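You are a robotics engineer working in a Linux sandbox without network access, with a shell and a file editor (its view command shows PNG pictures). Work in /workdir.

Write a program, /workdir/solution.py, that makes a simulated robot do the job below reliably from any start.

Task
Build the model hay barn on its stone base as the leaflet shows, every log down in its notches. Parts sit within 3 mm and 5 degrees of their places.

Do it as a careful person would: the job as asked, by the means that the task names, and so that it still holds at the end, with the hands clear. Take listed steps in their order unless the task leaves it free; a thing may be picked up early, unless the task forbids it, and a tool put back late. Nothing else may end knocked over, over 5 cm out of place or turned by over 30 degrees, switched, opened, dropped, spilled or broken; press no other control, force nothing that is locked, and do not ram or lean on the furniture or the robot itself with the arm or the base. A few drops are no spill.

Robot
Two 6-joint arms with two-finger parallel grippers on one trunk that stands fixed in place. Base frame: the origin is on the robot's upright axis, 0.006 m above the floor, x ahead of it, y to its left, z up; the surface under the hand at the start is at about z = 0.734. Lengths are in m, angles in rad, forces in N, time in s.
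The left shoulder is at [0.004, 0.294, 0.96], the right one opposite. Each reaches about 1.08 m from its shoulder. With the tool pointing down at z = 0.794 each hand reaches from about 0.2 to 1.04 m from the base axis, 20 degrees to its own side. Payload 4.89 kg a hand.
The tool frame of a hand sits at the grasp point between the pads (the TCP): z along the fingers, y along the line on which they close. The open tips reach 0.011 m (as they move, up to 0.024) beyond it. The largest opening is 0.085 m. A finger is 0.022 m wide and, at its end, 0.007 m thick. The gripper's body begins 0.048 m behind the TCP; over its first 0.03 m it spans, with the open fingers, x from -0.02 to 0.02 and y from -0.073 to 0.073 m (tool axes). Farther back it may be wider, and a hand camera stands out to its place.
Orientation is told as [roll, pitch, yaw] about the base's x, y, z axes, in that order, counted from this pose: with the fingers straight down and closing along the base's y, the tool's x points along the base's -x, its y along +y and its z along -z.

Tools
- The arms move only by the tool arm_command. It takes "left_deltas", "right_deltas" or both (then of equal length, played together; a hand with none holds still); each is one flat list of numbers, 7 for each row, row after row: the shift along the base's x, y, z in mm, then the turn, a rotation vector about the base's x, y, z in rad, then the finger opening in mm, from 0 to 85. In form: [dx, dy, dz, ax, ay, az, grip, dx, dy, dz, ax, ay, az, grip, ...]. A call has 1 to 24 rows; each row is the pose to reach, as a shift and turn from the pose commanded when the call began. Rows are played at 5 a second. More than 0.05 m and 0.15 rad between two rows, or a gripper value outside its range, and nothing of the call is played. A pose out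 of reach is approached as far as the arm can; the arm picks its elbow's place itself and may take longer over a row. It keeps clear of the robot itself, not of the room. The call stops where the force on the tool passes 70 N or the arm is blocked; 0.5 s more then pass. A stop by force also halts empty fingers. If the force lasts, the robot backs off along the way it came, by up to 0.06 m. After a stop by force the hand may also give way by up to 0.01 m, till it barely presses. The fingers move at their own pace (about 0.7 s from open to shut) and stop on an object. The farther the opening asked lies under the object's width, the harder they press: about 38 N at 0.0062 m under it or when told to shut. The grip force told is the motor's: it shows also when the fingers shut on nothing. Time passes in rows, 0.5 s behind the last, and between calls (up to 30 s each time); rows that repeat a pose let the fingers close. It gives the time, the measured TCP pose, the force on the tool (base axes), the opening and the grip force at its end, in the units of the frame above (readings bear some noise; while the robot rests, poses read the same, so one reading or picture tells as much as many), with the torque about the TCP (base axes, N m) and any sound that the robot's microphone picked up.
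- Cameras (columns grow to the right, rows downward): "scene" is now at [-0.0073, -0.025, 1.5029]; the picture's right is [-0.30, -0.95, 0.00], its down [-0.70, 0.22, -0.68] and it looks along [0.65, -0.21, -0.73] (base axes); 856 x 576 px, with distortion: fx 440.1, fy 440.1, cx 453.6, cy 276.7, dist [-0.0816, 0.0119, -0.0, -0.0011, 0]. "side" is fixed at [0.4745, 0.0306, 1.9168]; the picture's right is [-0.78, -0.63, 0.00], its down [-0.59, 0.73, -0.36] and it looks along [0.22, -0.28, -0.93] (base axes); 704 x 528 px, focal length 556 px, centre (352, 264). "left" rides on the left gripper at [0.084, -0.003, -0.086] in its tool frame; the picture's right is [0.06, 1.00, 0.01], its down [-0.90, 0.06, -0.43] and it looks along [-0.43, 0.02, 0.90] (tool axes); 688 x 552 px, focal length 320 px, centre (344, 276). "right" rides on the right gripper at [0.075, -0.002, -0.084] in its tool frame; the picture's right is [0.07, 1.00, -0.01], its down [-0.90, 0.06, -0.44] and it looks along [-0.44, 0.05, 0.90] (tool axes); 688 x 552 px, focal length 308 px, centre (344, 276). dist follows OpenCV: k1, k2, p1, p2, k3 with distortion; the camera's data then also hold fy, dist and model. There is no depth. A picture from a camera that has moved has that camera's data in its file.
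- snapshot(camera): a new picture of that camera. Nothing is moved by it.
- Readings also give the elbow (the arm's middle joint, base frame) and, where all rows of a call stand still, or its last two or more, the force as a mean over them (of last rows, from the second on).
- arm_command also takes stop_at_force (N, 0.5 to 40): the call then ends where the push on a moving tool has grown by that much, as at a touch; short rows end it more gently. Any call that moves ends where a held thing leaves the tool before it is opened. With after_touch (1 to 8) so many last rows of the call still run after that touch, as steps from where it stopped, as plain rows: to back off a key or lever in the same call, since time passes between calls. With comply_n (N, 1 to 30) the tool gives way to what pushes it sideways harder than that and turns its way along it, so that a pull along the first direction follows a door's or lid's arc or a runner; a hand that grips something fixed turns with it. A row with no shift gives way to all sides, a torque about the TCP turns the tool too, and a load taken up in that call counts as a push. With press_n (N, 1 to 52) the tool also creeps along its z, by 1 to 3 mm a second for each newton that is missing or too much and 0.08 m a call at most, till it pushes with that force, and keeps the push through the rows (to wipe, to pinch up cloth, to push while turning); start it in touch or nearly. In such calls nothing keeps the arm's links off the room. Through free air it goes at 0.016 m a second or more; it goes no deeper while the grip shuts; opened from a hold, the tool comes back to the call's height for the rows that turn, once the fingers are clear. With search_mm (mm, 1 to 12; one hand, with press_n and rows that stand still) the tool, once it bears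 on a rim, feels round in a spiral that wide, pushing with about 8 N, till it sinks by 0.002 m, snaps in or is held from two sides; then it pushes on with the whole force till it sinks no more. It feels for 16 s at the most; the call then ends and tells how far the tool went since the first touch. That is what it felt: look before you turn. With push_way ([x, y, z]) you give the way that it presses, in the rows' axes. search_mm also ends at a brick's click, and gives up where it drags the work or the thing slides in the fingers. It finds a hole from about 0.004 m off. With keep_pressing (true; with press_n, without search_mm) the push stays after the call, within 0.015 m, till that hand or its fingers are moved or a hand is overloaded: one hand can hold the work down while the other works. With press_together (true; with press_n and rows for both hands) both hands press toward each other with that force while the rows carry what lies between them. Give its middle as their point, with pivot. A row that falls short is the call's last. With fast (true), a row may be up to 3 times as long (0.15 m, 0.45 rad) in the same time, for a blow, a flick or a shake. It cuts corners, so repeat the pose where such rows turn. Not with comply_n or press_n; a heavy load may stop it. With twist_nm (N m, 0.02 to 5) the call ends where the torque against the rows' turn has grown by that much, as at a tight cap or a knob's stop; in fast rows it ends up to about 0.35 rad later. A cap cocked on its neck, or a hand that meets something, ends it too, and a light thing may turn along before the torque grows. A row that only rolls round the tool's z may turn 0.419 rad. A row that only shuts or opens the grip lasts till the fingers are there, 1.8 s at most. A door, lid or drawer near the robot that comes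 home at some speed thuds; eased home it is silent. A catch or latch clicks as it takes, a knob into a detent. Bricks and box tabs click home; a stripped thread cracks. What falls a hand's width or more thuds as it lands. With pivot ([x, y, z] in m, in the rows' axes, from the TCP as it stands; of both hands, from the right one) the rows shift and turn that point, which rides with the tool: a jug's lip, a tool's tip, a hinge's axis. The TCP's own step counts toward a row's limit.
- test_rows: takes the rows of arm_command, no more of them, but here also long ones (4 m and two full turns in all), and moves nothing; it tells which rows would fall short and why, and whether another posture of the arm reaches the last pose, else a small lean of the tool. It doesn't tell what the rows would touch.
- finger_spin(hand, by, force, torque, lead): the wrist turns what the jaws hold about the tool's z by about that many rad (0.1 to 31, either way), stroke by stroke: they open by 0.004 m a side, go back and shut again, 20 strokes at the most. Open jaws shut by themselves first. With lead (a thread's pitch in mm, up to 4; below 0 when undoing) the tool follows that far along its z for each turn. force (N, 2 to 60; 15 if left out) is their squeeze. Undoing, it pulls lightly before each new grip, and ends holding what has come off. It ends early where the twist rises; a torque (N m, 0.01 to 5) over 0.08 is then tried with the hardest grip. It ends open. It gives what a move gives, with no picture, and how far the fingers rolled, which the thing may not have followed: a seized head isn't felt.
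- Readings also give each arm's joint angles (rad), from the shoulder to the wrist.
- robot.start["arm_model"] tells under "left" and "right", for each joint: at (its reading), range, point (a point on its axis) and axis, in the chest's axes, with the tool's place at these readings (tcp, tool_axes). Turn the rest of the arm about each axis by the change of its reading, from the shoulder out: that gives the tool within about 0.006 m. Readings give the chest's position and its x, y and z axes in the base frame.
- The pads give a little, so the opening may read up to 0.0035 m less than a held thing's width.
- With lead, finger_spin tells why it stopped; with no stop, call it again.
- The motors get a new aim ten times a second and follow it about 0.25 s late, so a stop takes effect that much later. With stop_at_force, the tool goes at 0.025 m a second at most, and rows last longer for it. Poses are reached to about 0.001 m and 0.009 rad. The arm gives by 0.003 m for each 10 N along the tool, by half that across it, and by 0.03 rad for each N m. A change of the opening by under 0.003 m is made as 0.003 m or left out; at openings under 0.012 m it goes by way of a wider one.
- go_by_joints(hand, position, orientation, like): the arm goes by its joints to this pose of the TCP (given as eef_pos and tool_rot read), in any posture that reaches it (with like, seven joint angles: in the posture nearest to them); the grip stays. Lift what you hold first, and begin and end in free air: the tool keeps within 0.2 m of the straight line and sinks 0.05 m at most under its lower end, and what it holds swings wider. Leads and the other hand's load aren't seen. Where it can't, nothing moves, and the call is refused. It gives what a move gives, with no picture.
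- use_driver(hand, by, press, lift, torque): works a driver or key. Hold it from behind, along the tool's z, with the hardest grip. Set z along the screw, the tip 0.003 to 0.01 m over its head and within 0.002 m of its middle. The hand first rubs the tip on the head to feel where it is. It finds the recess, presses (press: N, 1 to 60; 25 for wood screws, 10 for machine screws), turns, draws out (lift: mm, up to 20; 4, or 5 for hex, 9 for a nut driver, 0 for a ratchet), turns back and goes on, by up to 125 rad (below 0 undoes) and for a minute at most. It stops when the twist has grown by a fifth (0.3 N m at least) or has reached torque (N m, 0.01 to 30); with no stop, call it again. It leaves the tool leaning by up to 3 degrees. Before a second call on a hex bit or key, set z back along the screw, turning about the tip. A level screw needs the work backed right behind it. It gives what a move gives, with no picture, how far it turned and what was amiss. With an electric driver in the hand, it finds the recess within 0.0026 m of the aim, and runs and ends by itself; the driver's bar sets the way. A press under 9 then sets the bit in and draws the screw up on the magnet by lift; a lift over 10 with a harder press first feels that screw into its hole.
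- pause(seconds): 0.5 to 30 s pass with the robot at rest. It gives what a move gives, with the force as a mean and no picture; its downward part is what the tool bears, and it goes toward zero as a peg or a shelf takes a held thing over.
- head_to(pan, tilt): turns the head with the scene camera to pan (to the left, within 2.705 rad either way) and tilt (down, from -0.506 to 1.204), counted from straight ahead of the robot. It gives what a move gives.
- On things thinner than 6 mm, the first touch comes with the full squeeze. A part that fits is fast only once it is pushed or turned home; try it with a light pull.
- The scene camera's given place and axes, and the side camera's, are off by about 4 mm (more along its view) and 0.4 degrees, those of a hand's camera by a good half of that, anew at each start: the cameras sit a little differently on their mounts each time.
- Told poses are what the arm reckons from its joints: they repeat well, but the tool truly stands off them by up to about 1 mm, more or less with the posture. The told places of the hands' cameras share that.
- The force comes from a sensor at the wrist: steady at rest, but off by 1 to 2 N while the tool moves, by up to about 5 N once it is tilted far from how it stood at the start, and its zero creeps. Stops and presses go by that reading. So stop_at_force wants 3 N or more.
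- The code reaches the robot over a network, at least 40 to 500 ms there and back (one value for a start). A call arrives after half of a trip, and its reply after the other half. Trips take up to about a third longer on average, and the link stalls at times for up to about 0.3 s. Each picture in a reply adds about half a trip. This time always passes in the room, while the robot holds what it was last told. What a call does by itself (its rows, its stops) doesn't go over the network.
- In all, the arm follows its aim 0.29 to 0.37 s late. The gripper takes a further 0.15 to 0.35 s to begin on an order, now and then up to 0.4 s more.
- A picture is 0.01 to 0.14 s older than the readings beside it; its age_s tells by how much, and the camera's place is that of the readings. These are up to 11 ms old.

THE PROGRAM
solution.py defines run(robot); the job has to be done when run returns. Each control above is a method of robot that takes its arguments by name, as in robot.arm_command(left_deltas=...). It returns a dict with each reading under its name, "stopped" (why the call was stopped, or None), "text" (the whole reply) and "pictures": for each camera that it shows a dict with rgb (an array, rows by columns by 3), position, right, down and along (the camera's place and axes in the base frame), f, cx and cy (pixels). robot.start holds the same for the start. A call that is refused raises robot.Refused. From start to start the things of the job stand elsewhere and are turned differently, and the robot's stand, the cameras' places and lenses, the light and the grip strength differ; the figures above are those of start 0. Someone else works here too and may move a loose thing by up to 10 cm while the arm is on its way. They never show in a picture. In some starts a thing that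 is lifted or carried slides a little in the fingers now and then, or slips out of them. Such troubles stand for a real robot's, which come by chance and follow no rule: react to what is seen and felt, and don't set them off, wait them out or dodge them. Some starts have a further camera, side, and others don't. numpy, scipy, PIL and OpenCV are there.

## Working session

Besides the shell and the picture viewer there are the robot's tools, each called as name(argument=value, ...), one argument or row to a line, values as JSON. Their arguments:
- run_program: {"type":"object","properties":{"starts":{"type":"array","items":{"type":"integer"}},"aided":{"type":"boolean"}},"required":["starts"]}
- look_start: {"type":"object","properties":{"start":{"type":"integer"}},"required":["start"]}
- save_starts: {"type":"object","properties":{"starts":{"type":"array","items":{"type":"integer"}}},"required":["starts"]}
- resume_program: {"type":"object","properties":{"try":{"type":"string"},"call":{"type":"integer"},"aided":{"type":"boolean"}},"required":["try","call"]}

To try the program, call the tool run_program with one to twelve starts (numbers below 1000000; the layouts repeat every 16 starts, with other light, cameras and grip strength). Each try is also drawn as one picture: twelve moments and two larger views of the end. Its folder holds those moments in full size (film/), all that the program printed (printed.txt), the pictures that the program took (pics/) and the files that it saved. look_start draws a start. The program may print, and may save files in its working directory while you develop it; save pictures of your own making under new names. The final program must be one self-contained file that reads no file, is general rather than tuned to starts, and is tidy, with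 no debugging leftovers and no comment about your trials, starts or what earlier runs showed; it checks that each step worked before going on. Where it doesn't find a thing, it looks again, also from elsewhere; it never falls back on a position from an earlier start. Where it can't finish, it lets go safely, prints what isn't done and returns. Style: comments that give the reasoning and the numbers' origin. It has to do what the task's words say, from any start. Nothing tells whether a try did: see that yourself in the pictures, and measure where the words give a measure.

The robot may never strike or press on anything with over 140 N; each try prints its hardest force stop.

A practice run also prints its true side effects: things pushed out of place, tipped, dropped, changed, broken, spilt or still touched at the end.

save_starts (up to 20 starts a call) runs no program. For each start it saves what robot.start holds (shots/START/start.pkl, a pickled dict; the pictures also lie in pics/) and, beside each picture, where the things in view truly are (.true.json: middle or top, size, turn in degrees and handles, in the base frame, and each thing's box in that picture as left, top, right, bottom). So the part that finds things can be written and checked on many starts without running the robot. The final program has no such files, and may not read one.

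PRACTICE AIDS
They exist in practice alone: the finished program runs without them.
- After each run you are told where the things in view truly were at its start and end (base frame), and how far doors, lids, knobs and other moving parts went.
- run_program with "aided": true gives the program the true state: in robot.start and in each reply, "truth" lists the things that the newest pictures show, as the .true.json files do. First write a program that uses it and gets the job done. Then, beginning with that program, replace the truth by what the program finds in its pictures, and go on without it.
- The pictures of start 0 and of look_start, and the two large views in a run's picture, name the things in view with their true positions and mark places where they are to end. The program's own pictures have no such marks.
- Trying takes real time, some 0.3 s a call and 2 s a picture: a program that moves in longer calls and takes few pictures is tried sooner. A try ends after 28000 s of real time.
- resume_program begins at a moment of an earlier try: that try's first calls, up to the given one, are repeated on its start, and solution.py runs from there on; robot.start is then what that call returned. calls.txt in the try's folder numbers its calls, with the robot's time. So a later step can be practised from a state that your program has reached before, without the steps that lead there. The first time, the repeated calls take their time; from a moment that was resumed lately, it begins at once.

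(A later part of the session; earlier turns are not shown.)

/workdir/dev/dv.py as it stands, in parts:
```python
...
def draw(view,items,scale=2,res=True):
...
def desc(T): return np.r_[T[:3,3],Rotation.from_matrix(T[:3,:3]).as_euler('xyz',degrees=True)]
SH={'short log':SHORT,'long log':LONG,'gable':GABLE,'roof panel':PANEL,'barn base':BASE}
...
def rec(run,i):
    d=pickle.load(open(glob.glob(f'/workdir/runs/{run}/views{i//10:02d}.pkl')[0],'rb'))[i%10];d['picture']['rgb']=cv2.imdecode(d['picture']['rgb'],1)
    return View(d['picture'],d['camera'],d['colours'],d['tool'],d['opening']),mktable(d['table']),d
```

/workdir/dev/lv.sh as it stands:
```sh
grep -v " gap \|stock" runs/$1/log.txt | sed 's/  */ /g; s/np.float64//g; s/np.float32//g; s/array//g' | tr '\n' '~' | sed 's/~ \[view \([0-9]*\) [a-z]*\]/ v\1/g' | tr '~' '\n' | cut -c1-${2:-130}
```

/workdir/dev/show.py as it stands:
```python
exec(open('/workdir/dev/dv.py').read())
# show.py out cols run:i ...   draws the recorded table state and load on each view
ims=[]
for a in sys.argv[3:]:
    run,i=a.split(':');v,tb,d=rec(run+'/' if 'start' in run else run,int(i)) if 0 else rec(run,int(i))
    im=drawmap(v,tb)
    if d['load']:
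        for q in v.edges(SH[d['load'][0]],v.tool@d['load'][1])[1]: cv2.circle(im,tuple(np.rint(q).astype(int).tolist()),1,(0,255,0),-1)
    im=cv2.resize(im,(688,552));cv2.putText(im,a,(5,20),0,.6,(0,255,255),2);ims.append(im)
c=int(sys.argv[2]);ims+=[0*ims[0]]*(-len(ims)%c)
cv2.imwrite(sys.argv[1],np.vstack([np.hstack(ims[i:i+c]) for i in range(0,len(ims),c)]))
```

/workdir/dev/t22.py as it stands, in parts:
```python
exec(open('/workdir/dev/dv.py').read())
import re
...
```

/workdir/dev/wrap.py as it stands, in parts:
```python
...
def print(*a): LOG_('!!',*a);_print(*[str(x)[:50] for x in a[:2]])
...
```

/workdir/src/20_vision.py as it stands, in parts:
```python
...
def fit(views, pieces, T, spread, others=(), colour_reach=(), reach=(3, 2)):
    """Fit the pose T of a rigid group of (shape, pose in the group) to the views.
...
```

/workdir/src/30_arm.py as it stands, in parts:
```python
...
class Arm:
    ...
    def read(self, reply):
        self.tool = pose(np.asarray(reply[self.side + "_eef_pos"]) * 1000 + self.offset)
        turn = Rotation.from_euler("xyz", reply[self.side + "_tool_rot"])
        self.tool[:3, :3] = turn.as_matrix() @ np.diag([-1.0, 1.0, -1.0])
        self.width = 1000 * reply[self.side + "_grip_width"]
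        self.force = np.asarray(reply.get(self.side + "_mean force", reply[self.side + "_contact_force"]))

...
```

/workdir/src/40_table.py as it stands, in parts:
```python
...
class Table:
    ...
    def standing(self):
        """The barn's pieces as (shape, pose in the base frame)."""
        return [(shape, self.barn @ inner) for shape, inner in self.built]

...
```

View /workdir/runs/015_start5/film.png

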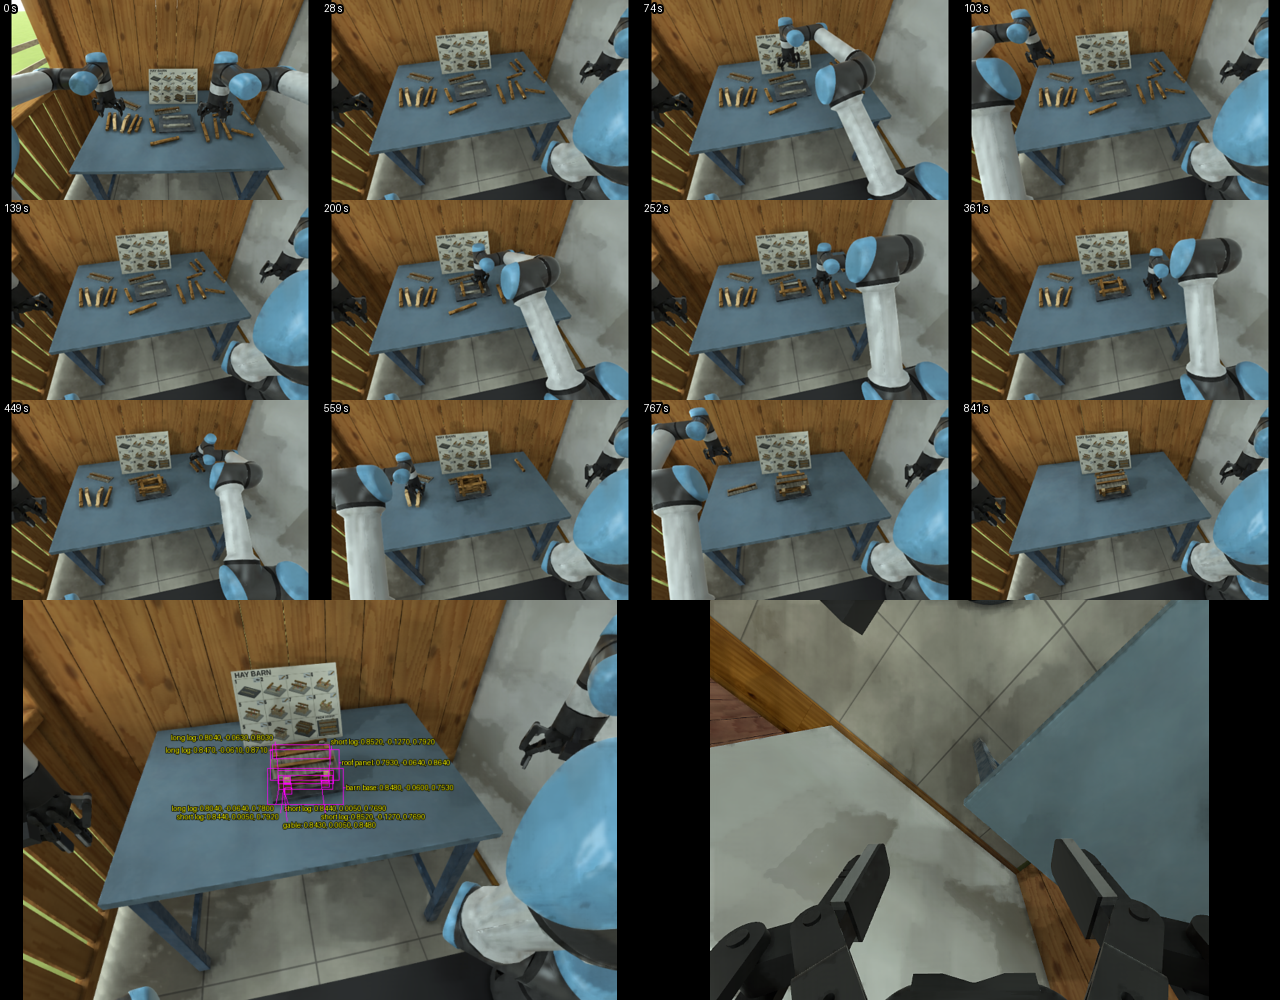

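```bash
cd /workdir && sh dev/lv.sh 015_start7 | grep -B48 "isn't in its" | head -42; python dev/show.py v/a.png 2 015_start7:78 015_start7:79 015_start7:83 015_start7:84
```

```text
 held [ 0.8 0.5 -0.2 0.3 -0. 0. ] 0.85 22.1 v66
 held [-0. 0. 0.1 0.1 0.1 0. ] 0.9 22.1
 base [-0.1 -0. -0. -0. ] 0.82 False lean [-1.2 0.7 0.3 0.1] 0.84
 down [ 0. 0.3 0.2 0.2 0.1 -0.1] [-0.3 0.1 0.8]
 shift [ 1.3 -0.4 -0. ] [0.6 0.7 0.2] [ 0.3 -0.4 0.9] v67
 base [ 0.1 0. -0. -0. ] 0.76 False lean [-0.2 0.6 0.1 -0.3] 0.79
 done [ 0.8 0.9 0.5 -0.4 -0.2 0. ] 0.94 1.4
long log right (0, 0, 0, 0) [ 884. -634.] seat 468.3 v68
 pick False True [-0.1 -0.1 0.4 0. 0. 0.1] [0.8, 0.58, 0.99, 0.83]
 gripped 482.9 22.1 [-0.5 0.3 0.1] v69
 held [0.6 0.4 0.2 0. 0. 0.1] 0.87 22.1 v70
 held [-0. -0. -0. -0. -0. -0.] 0.94 22.1
 base [-0.1 -0.2 -0. -0. ] 0.9 True lean [ 0. 0.8 0.2 -0.3] 0.75
 down [-0.1 -0. -0.1 0.2 0.1 -0.2] [-0.2 0.3 1.4]
 shift [-0.2 1. 0. ] [0.1 0.1 0.2] [-0.7 0.1 0.1] v71
 base [ 0.1 -0.1 -0. -0. ] 0.85 False lean [ 0.3 1. -0.1 -0.3] 0.78
 done [-0.4 -0.1 0.4 0.3 0.1 -0.3] 0.95 0.7
gable left (0, 0, 0, 0) [597. 233.] seat 106.2 v72
 pick False True [ 0.6 0. 0.2 0. 0.2 -0. ] [0.99]
 gripped 518.6 22.1 [-0.3 -0.8 -0.5] v73
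 held [ 0.4 0.4 0.7 -0.3 -0.3 0. ] 0.95 22.1 v74
 held [-0.1 -0.1 0. -0. -0. 0. ] 0.96 22.1
 base [-0.2 -0. 0. -0.1] 0.92 True lean [ 1. 0.1 0.9 -0.5] 0.87
 down [ 0.7 0.4 -0.2 -0. -0.2 -0.1] [ 0.5 -0.4 1.3]
 shift [-0.3 0.6 0. ] [ 0.4 -0.6 -0.2] [ 0.4 -0.5 0.9] v75
 base [ 0.3 -0.2 -0. -0. ] 0.79 True lean [ 0.8 -0.1 0.1 -0.4] 0.89
 done [-0.8 -1.3 0.1 -0.3 -0.3 -0.4] 0.98 2.0
gable left (0, 0, 0, 0) [661. 326.] seat 536.3 v76
 pick False True [-0.3 0.2 0.4 -0. -0.1 0. ] [0.99]
 gripped 549.5 22.1 [-0. -0.3 0.2] v77
 held [ 0.1 0.5 -0. -0.2 -0.2 0. ] 0.98 22.1 v78
 held [-0. -0.1 0. -0. -0. -0. ] 0.99 22.1
 base [ 0.3 -0.3 0. -0.1] 0.86 False lean [ 1.3 -0.2 0.1 -0.5] 0.88
 down [ 0.2 -0.5 5.9 -0.2 -0. 0.1] [-0.3 -0.5 1.1] v79
 held [ 0. -0. -0. -0. -0.1 0. ] 0.95 22.1
 push [ 0.6 -0.1 5.5 -0.2 -0.4 -0.2] [-0.3 0.3 6.2] v80
 held [ 0. 0. 0. 0. -0.1 0. ] 0.95 22.1
 base [ 0.1 -0.1 0. -0. ] 0.89 True lean [ 1.1 0.1 0.1 -0.6] 0.87
 down [-0. -0.4 5.4 -0.2 -0.5 -0.2] [ 0. -0.4 0. ] v81
 held [ 0. -0. -0. -0.1 -0. -0. ] 0.97 22.1
 push [ 0.1 -0.3 5.1 -0.6 -0.4 -0.2] [-0.1 0.1 6.5] v82
 held [ 0. -0. 0. -0.1 -0.1 0. ] 0.93 22.1
```

View /workdir/v/a.png

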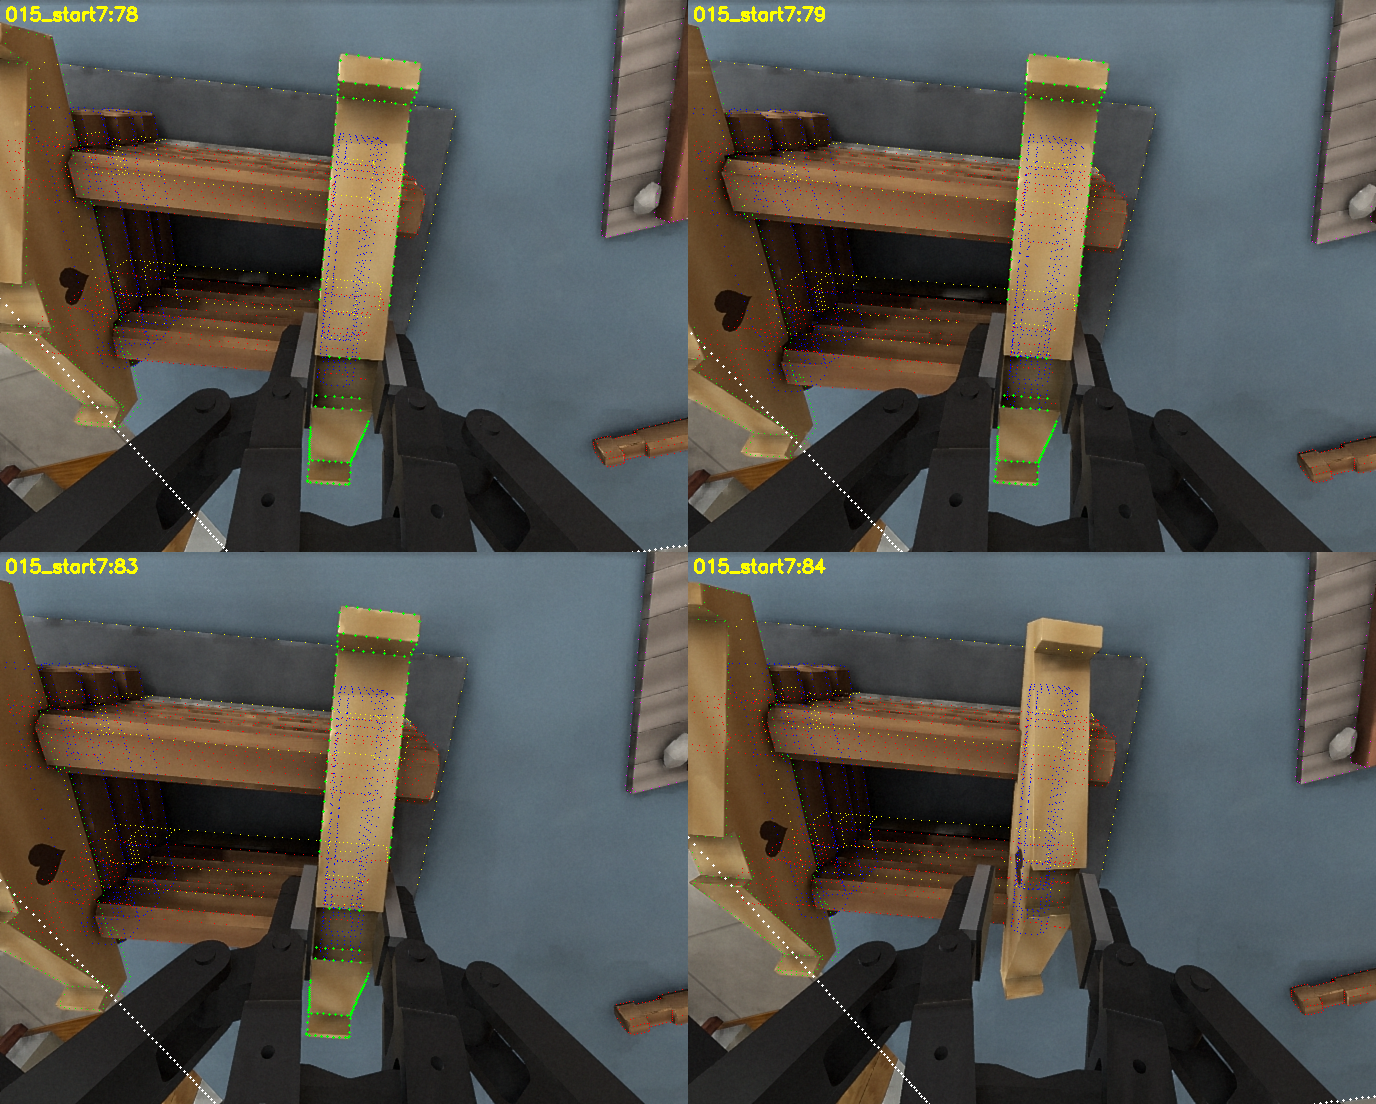

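```bash
cd /workdir && cat > dev/lean.py <<'E'
import re,sys
import numpy as np
def nums(s): return [float(x) for x in re.findall(r'-?\d+\.\d*',s)]
for run in sys.argv[1:]:
    print(run);line=''
    for l in open(f'/workdir/runs/{run}/log.txt'):
        n=nums(l)
        if ' seat ' in l and not l.startswith('!!'):
            if 'L' in line[2:]: print(line)
            line=l[0]+l.split()[2 if l[0]!='g' else 1][0].upper()
        elif l.startswith('  base'): line+=(' B%+.1f%+.1f'%(n[0],n[1]) if 'True' in l else ' '*10)+' L%+.1f%+.1f%+.1f y%+.1f'%tuple(n[5:9])
        elif l.startswith('  down'): line+=' D%+.1f%+.1f%+.1f'%tuple(n[:3])
        elif l.startswith('  push'): line+=' P%+.1f'%n[2]
        elif l.startswith('  done'): line+=' E%.1f'%n[-1]
    print(line)
E
python dev/lean.py 015_start7 015_start6 015_start5 | cut -c1-130
```

```text
015_start7
sR B+0.3+0.4 L+0.2+0.4+0.3 y+0.1 D+0.3-0.0+0.1 B+0.1+0.2 L+0.1+0.2-0.0 y+0.0 E0.4
sR B-0.2+0.0 L-0.2+0.0+0.2 y+0.0 D+0.0+0.1-0.2 B-0.0-0.0 L+0.0-0.0+0.1 y+0.0 E0.4
lR B+0.1+0.1 L-0.3+0.1+0.0 y+0.1 D+0.1+0.0+0.1 B+0.0+0.1 L-0.4+0.1-0.1 y+0.0 E0.7
lR B-0.0-0.2 L-0.4-0.1+0.2 y-0.1 D+0.2+0.6+0.0 B-0.2-0.2 L-0.1+0.4+0.1 y+0.0 E1.0
sR B+0.0+0.2 L-0.1+0.9-0.2 y+0.0 D+0.0-0.3+4.0 P+0.6 B+0.0+0.2 L-0.4+0.6-0.2 y-0.0 E1.3
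sR B+0.2-0.2 L-0.8+0.3+0.2 y-0.1 D-0.1+0.4+0.3 B+0.1-0.1 L-0.7+0.6+0.5 y-0.1 E1.1
lR B-0.3+0.1 L-1.1+0.8+0.4 y+0.0 D+0.0-0.1+0.2 B-0.1+0.1 L-0.4+0.7+0.3 y-0.1 E0.5
lR B-0.2-0.2 L-0.4+0.3-0.1 y+0.0 D-0.0+0.3+0.5 B-0.1-0.2 L-0.3+0.2+0.1 y+0.0 E0.6
sR B+0.1-0.0 L-0.3+0.1+0.0 y+0.1 D+0.4+0.1+3.5 P+0.4 B+0.3-0.0 L-0.1+0.7+0.3 y+0.1 E1.0
sR B+0.1+0.1 L-0.8+0.7+0.1 y+0.1 D-0.1-0.2+3.9 P+0.2 B-0.0+0.1 L-1.0+0.7+0.2 y+0.1 E1.5
lR           L-1.2+0.7+0.3 y+0.1 D+0.0+0.3+0.2           L-0.2+0.6+0.1 y-0.3 E1.4
lR B-0.1-0.2 L+0.0+0.8+0.2 y-0.3 D-0.1-0.0-0.1           L+0.3+1.0-0.1 y-0.3 E0.7
gL B-0.2-0.0 L+1.0+0.1+0.9 y-0.5 D+0.7+0.4-0.2 B+0.3-0.2 L+0.8-0.1+0.1 y-0.4 E2.0
gL           L+1.3-0.2+0.1 y-0.5 D+0.2-0.5+5.9 P+5.5 B+0.1-0.1 L+1.1+0.1+0.1 y-0.6 D-0.0-0.4+5.4 P+5.1 B+0.1-0.2 L+0.9+0.1+0.0 y-0
gR B-0.5-1.4 L+1.2+0.7-0.2 y+0.2 D+0.3+0.0+0.0 B-0.5-1.0 L+0.6+1.0+0.1 y+0.2 E1.3
lR           L+0.6+1.4+0.5 y+0.0 D-0.2+0.0-0.0           L+0.4+1.1-0.1 y+0.1 E1.0
rR           L+0.1+1.4-0.4 y-0.0 D+0.0-0.6-0.2           L+0.4+1.3-0.4 y-0.0 E1.3
rL B-0.3-0.4 L+0.5+1.1+0.5 y-0.3 D-0.3+0.1-0.8 B+0.0-0.1 L+0.8+1.5+1.0 y-0.2 E1.5
015_start6
sR B-0.0-0.2 L+0.1-0.1+0.2 y+0.0 D+0.0-0.1-0.2 B-0.0-0.1 L+0.1-0.0+0.3 y-0.0 E0.6
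sR B-0.2+0.1 L-0.3+0.1-0.3 y-0.0 D+0.1+0.3+0.2 B+0.1+0.0 L-0.0-0.1-0.1 y-0.0 E0.7
lR B+0.1+0.2 L-0.0+0.3+0.2 y+0.1 D+0.3-0.5-0.5 B+0.1+0.1 L-0.1+0.1+0.1 y+0.1 E0.8
lL B+0.1+0.2 L-0.2-0.6+0.1 y-0.2 D+0.1-0.1+0.2 B-0.2+0.0 L-0.4-0.5-0.0 y-0.1 E0.6
sR B-0.2-0.3 L+0.6-1.0-0.7 y-0.1 D-0.1-0.1+4.5 P+0.4 B+0.0-0.0 L+0.3-0.7-0.1 y+0.0 E1.5
sR B+0.1-0.2 L+0.1-0.9+0.1 y-0.2 D-0.2-0.0+3.0 P-0.3 B-0.1+0.3 L-0.2-0.3+0.0 y-0.2 E0.8
lR B+0.2-0.2 L-0.1-0.1+0.5 y-0.1 D-0.5+0.0-0.4 B-0.1-0.1 L-0.3-0.4-0.0 y-0.1 E1.0
lL B-0.0+0.3 L-0.5-0.3+0.3 y-0.2 D-0.3+0.3+0.1 B-0.1-0.1 L-0.5-0.6+0.1 y-0.2 E1.1
sR B-0.3+0.0 L-0.1-0.7-0.2 y-0.1 D+0.1+0.1+3.4 P-0.1 B+0.2-0.2 L+0.1-0.9-0.2 y-0.1 E1.0
sR B+0.1+0.3 L-0.3-0.3+0.1 y-0.1 D+0.1-0.0-0.1 B+0.0+0.2 L-0.1-0.1+0.4 y+0.1 E1.2
lL B+0.0-0.2 L-0.5-0.4+0.7 y+0.0 D+0.6+0.1-0.4 B+0.1-0.1 L-0.3-0.4+0.5 y+0.3 E0.4
lR B-0.2-0.1 L-0.1+0.3+0.3 y+0.3 D+0.1+0.0-0.3 B+0.0+0.3 L+0.0+0.5-0.1 y+0.3 E0.9
gL B+0.1-0.1 L-0.4-0.6-0.1 y+0.0 D+0.4-0.2+0.9 B-0.3-0.0 L-0.8-0.3+0.1 y+0.2 E1.0
gL B+0.2+0.2 L+0.2-0.0+0.4 y+0.3 D+0.2-0.4+0.1 B+0.2+0.1 L-0.1-0.0+0.5 y+0.3 E0.4
lR B-0.4-0.5 L-0.2-0.1+0.2 y+0.3 D+0.6+0.2+3.1 P-0.0 B-0.2-0.1 L-0.0-0.1+0.4 y+0.2 E0.9
rR           L-0.1+0.5-0.4 y+0.1 D-0.3+0.4-0.2           L-0.2-0.5-0.1 y+0.2 E0.8
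rL           L-0.2-0.7+0.6 y+0.1 D+0.2+0.5-0.9 B+0.5+0.2 L-0.1-0.6+0.5 y+0.2 E1.4
015_start5
sL B-0.0+0.2 L-0.0+0.2-0.1 y+0.1 D+0.0+0.2+0.4 B-0.1+0.0 L-0.1+0.1+0.0 y+0.0 E0.6
sR B-0.2-0.3 L+0.0-0.3+0.1 y-0.1 D-0.2-0.0-0.2 B+0.1-0.5 L+0.2-0.4+0.0 y-0.1 E0.2
lL B+0.3+0.3 L+0.6+0.3-0.2 y+0.1 D-0.2-0.0+0.6 B+0.1+0.2 L-0.3+0.1-0.2 y+0.2 E0.8
lR B-0.0+0.0 L-0.3-0.2-0.1 y-0.1 D+0.4+0.0+0.4 B+0.1-0.0 L-0.2-0.2-0.1 y-0.1 E0.6
sL B-0.1-0.0 L-0.9-0.6-0.6 y+0.2 D+0.1+0.5+4.3 P+0.9 B-0.3+0.0 L-0.8-0.3-0.4 y+0.1 E0.8
sR B+0.1-0.2 L-0.3-0.6+0.0 y-0.1 D-0.2+0.2+0.2 B+0.0-0.0 L-0.2-0.4-0.2 y-0.1 E0.4
lR B-0.0-0.0 L+0.0+0.0+0.4 y-0.0 D+0.1+0.4-0.1 B+0.0-0.1 L-0.1-0.1+0.2 y-0.0 E0.6
lR B+0.1+0.2 L-0.0-0.1+0.1 y+0.0 D+0.2+0.1+0.3 B+0.3+0.1 L+0.2-0.2+0.1 y-0.0 E0.6
sR B+0.0-0.0 L-0.2-0.5+0.1 y+0.2 D-0.1+0.1+0.1 B+0.1+0.1 L+0.0-0.0-0.1 y-0.1 E0.3
sR B-0.2+0.3 L-0.1+0.4-0.0 y-0.1 D+0.1-0.2+0.4 B+0.0-0.3 L+0.1-0.1+0.0 y-0.1 E0.2
lL B+0.0-0.1 L-0.1-0.0-0.1 y+0.1 D+0.2-0.1+3.0 P+0.3 B+0.0-0.1 L-0.2-0.1+0.0 y+0.1 E0.7
lL B-0.4+0.1 L-0.9-0.2+0.2 y+0.0 D+0.2-0.4+0.1 B-0.1+0.2 L-0.7-0.3+0.2 y-0.2 E0.8
gL B-0.2+0.2 L-0.9-0.6+0.0 y-0.3 D+0.1-0.1+0.6 B+0.1+0.3 L-0.5-0.1-0.7 y-0.2 E1.0
gL B+0.4-0.3 L+0.3-0.4-0.1 y-0.2 D-0.1-0.1+0.1 B-0.0-0.0 L-0.1-0.0-0.0 y-0.2 E0.8
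lR           L-0.0+0.6+0.5 y-0.7 D-0.2-0.0-0.2           L-0.1+0.6+0.3 y-0.6 E1.3
rL           L-0.1+0.7+0.2 y-0.4 D-0.1-0.2-1.1 B+0.0+0.2 L-0.3+0.3+0.0 y-0.5 E1.0
rL           L-0.2-0.2+1.6 y-0.5 D+0.6+0.3-2.0           L-0.5+0.8+0.7 y-0.5 E3.3
```

```bash
cd /workdir && cat > dev/t23.py <<'E'
exec(open('/workdir/dev/dv.py').read())
run=sys.argv[1];ims=[]
for i in map(int,sys.argv[2:]):
    v,tb,d=rec(run,i);st=tb.standing();oth=[(SH[d['load'][0]],v.tool@d['load'][1])] if d['load'] else [];it=[]
    s=f'{i} {d["side"]} '
    for k in range(len(st)-4,len(st)):
        T,sp=fit([v],[tb.built[k]],tb.barn,(2,2,.3,.001,.001,.01),st[:k]+st[k+1:]+oth,reach=(4,3,2));it.append((st[k][0],T@tb.built[k][1]))
        s+=f' | {st[k][0].name[0]}{tb.built[k][1][:2,3].round()} {desc(inv(tb.barn)@T)[[0,1,2,5]].round(1)} {sp:.2f}'
    print(s.replace('  ',' '));ims.append(draw(v,it+oth,3)[200:1400,150:1500])
cv2.imwrite('v/a.png',ims[-1])
E
export OMP_NUM_THREADS=1; python dev/t23.py 015_start7 74 80 82 93 78
```

```text
74 left | s[66. 0.] [ 0. 0. 0. -0.] 0.00 | s[-66.  0.] [ 0.1 0.7 0. -0.3] 0.90 | l[ 0. 44.] [ 0.4 1.  0. -0.4] 0.89 | l[ -0. -44.] [ 0.3 0.2 0.1 -0.5] 0.89
80 left | s[-66.  0.] [ 0. -0. 0. -0.] 0.00 | l[ 0. 44.] [ 0.5 0.2 0. -0.5] 0.97 | l[ -0. -44.] [ 0.3 0.2 0.1 -0.6] 0.91 | g[66. 0.] [ 1.1 -0.  0. -0.6] 0.89
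82 left | s[-66.  0.] [-0. -0. 0. -0.] 0.00 | l[ 0. 44.] [ 0.3 0.1 0. -0.3] 0.94 | l[ -0. -44.] [ 0.  0.1 0.1 -0.5] 0.93 | g[66. 0.] [ 0.9 0.1 -0. -0.6] 0.90
93 right | s[-66.  0.] [-0. -0. 0. 0.] 0.00 | l[ 0. 44.] [ 0.8 0.5 -0.2 0.3] 0.93 | l[ -0. -44.] [ 0.3 0.9 -0.  0.3] 1.00 | g[66. 0.] [ 1.1 0.9 -0.2 -0. ] 0.93
78 left | s[-66.  0.] [ 0. -0. 0. -0.] 0.00 | l[ 0. 44.] [ 0.7 -0.1 0.1 -0.3] 0.98 | l[ -0. -44.] [ 0.5 -0.1 0.2 -0.4] 0.94 | g[66. 0.] [ 1.4 -0.4 0.1 -0.4] 0.90
```

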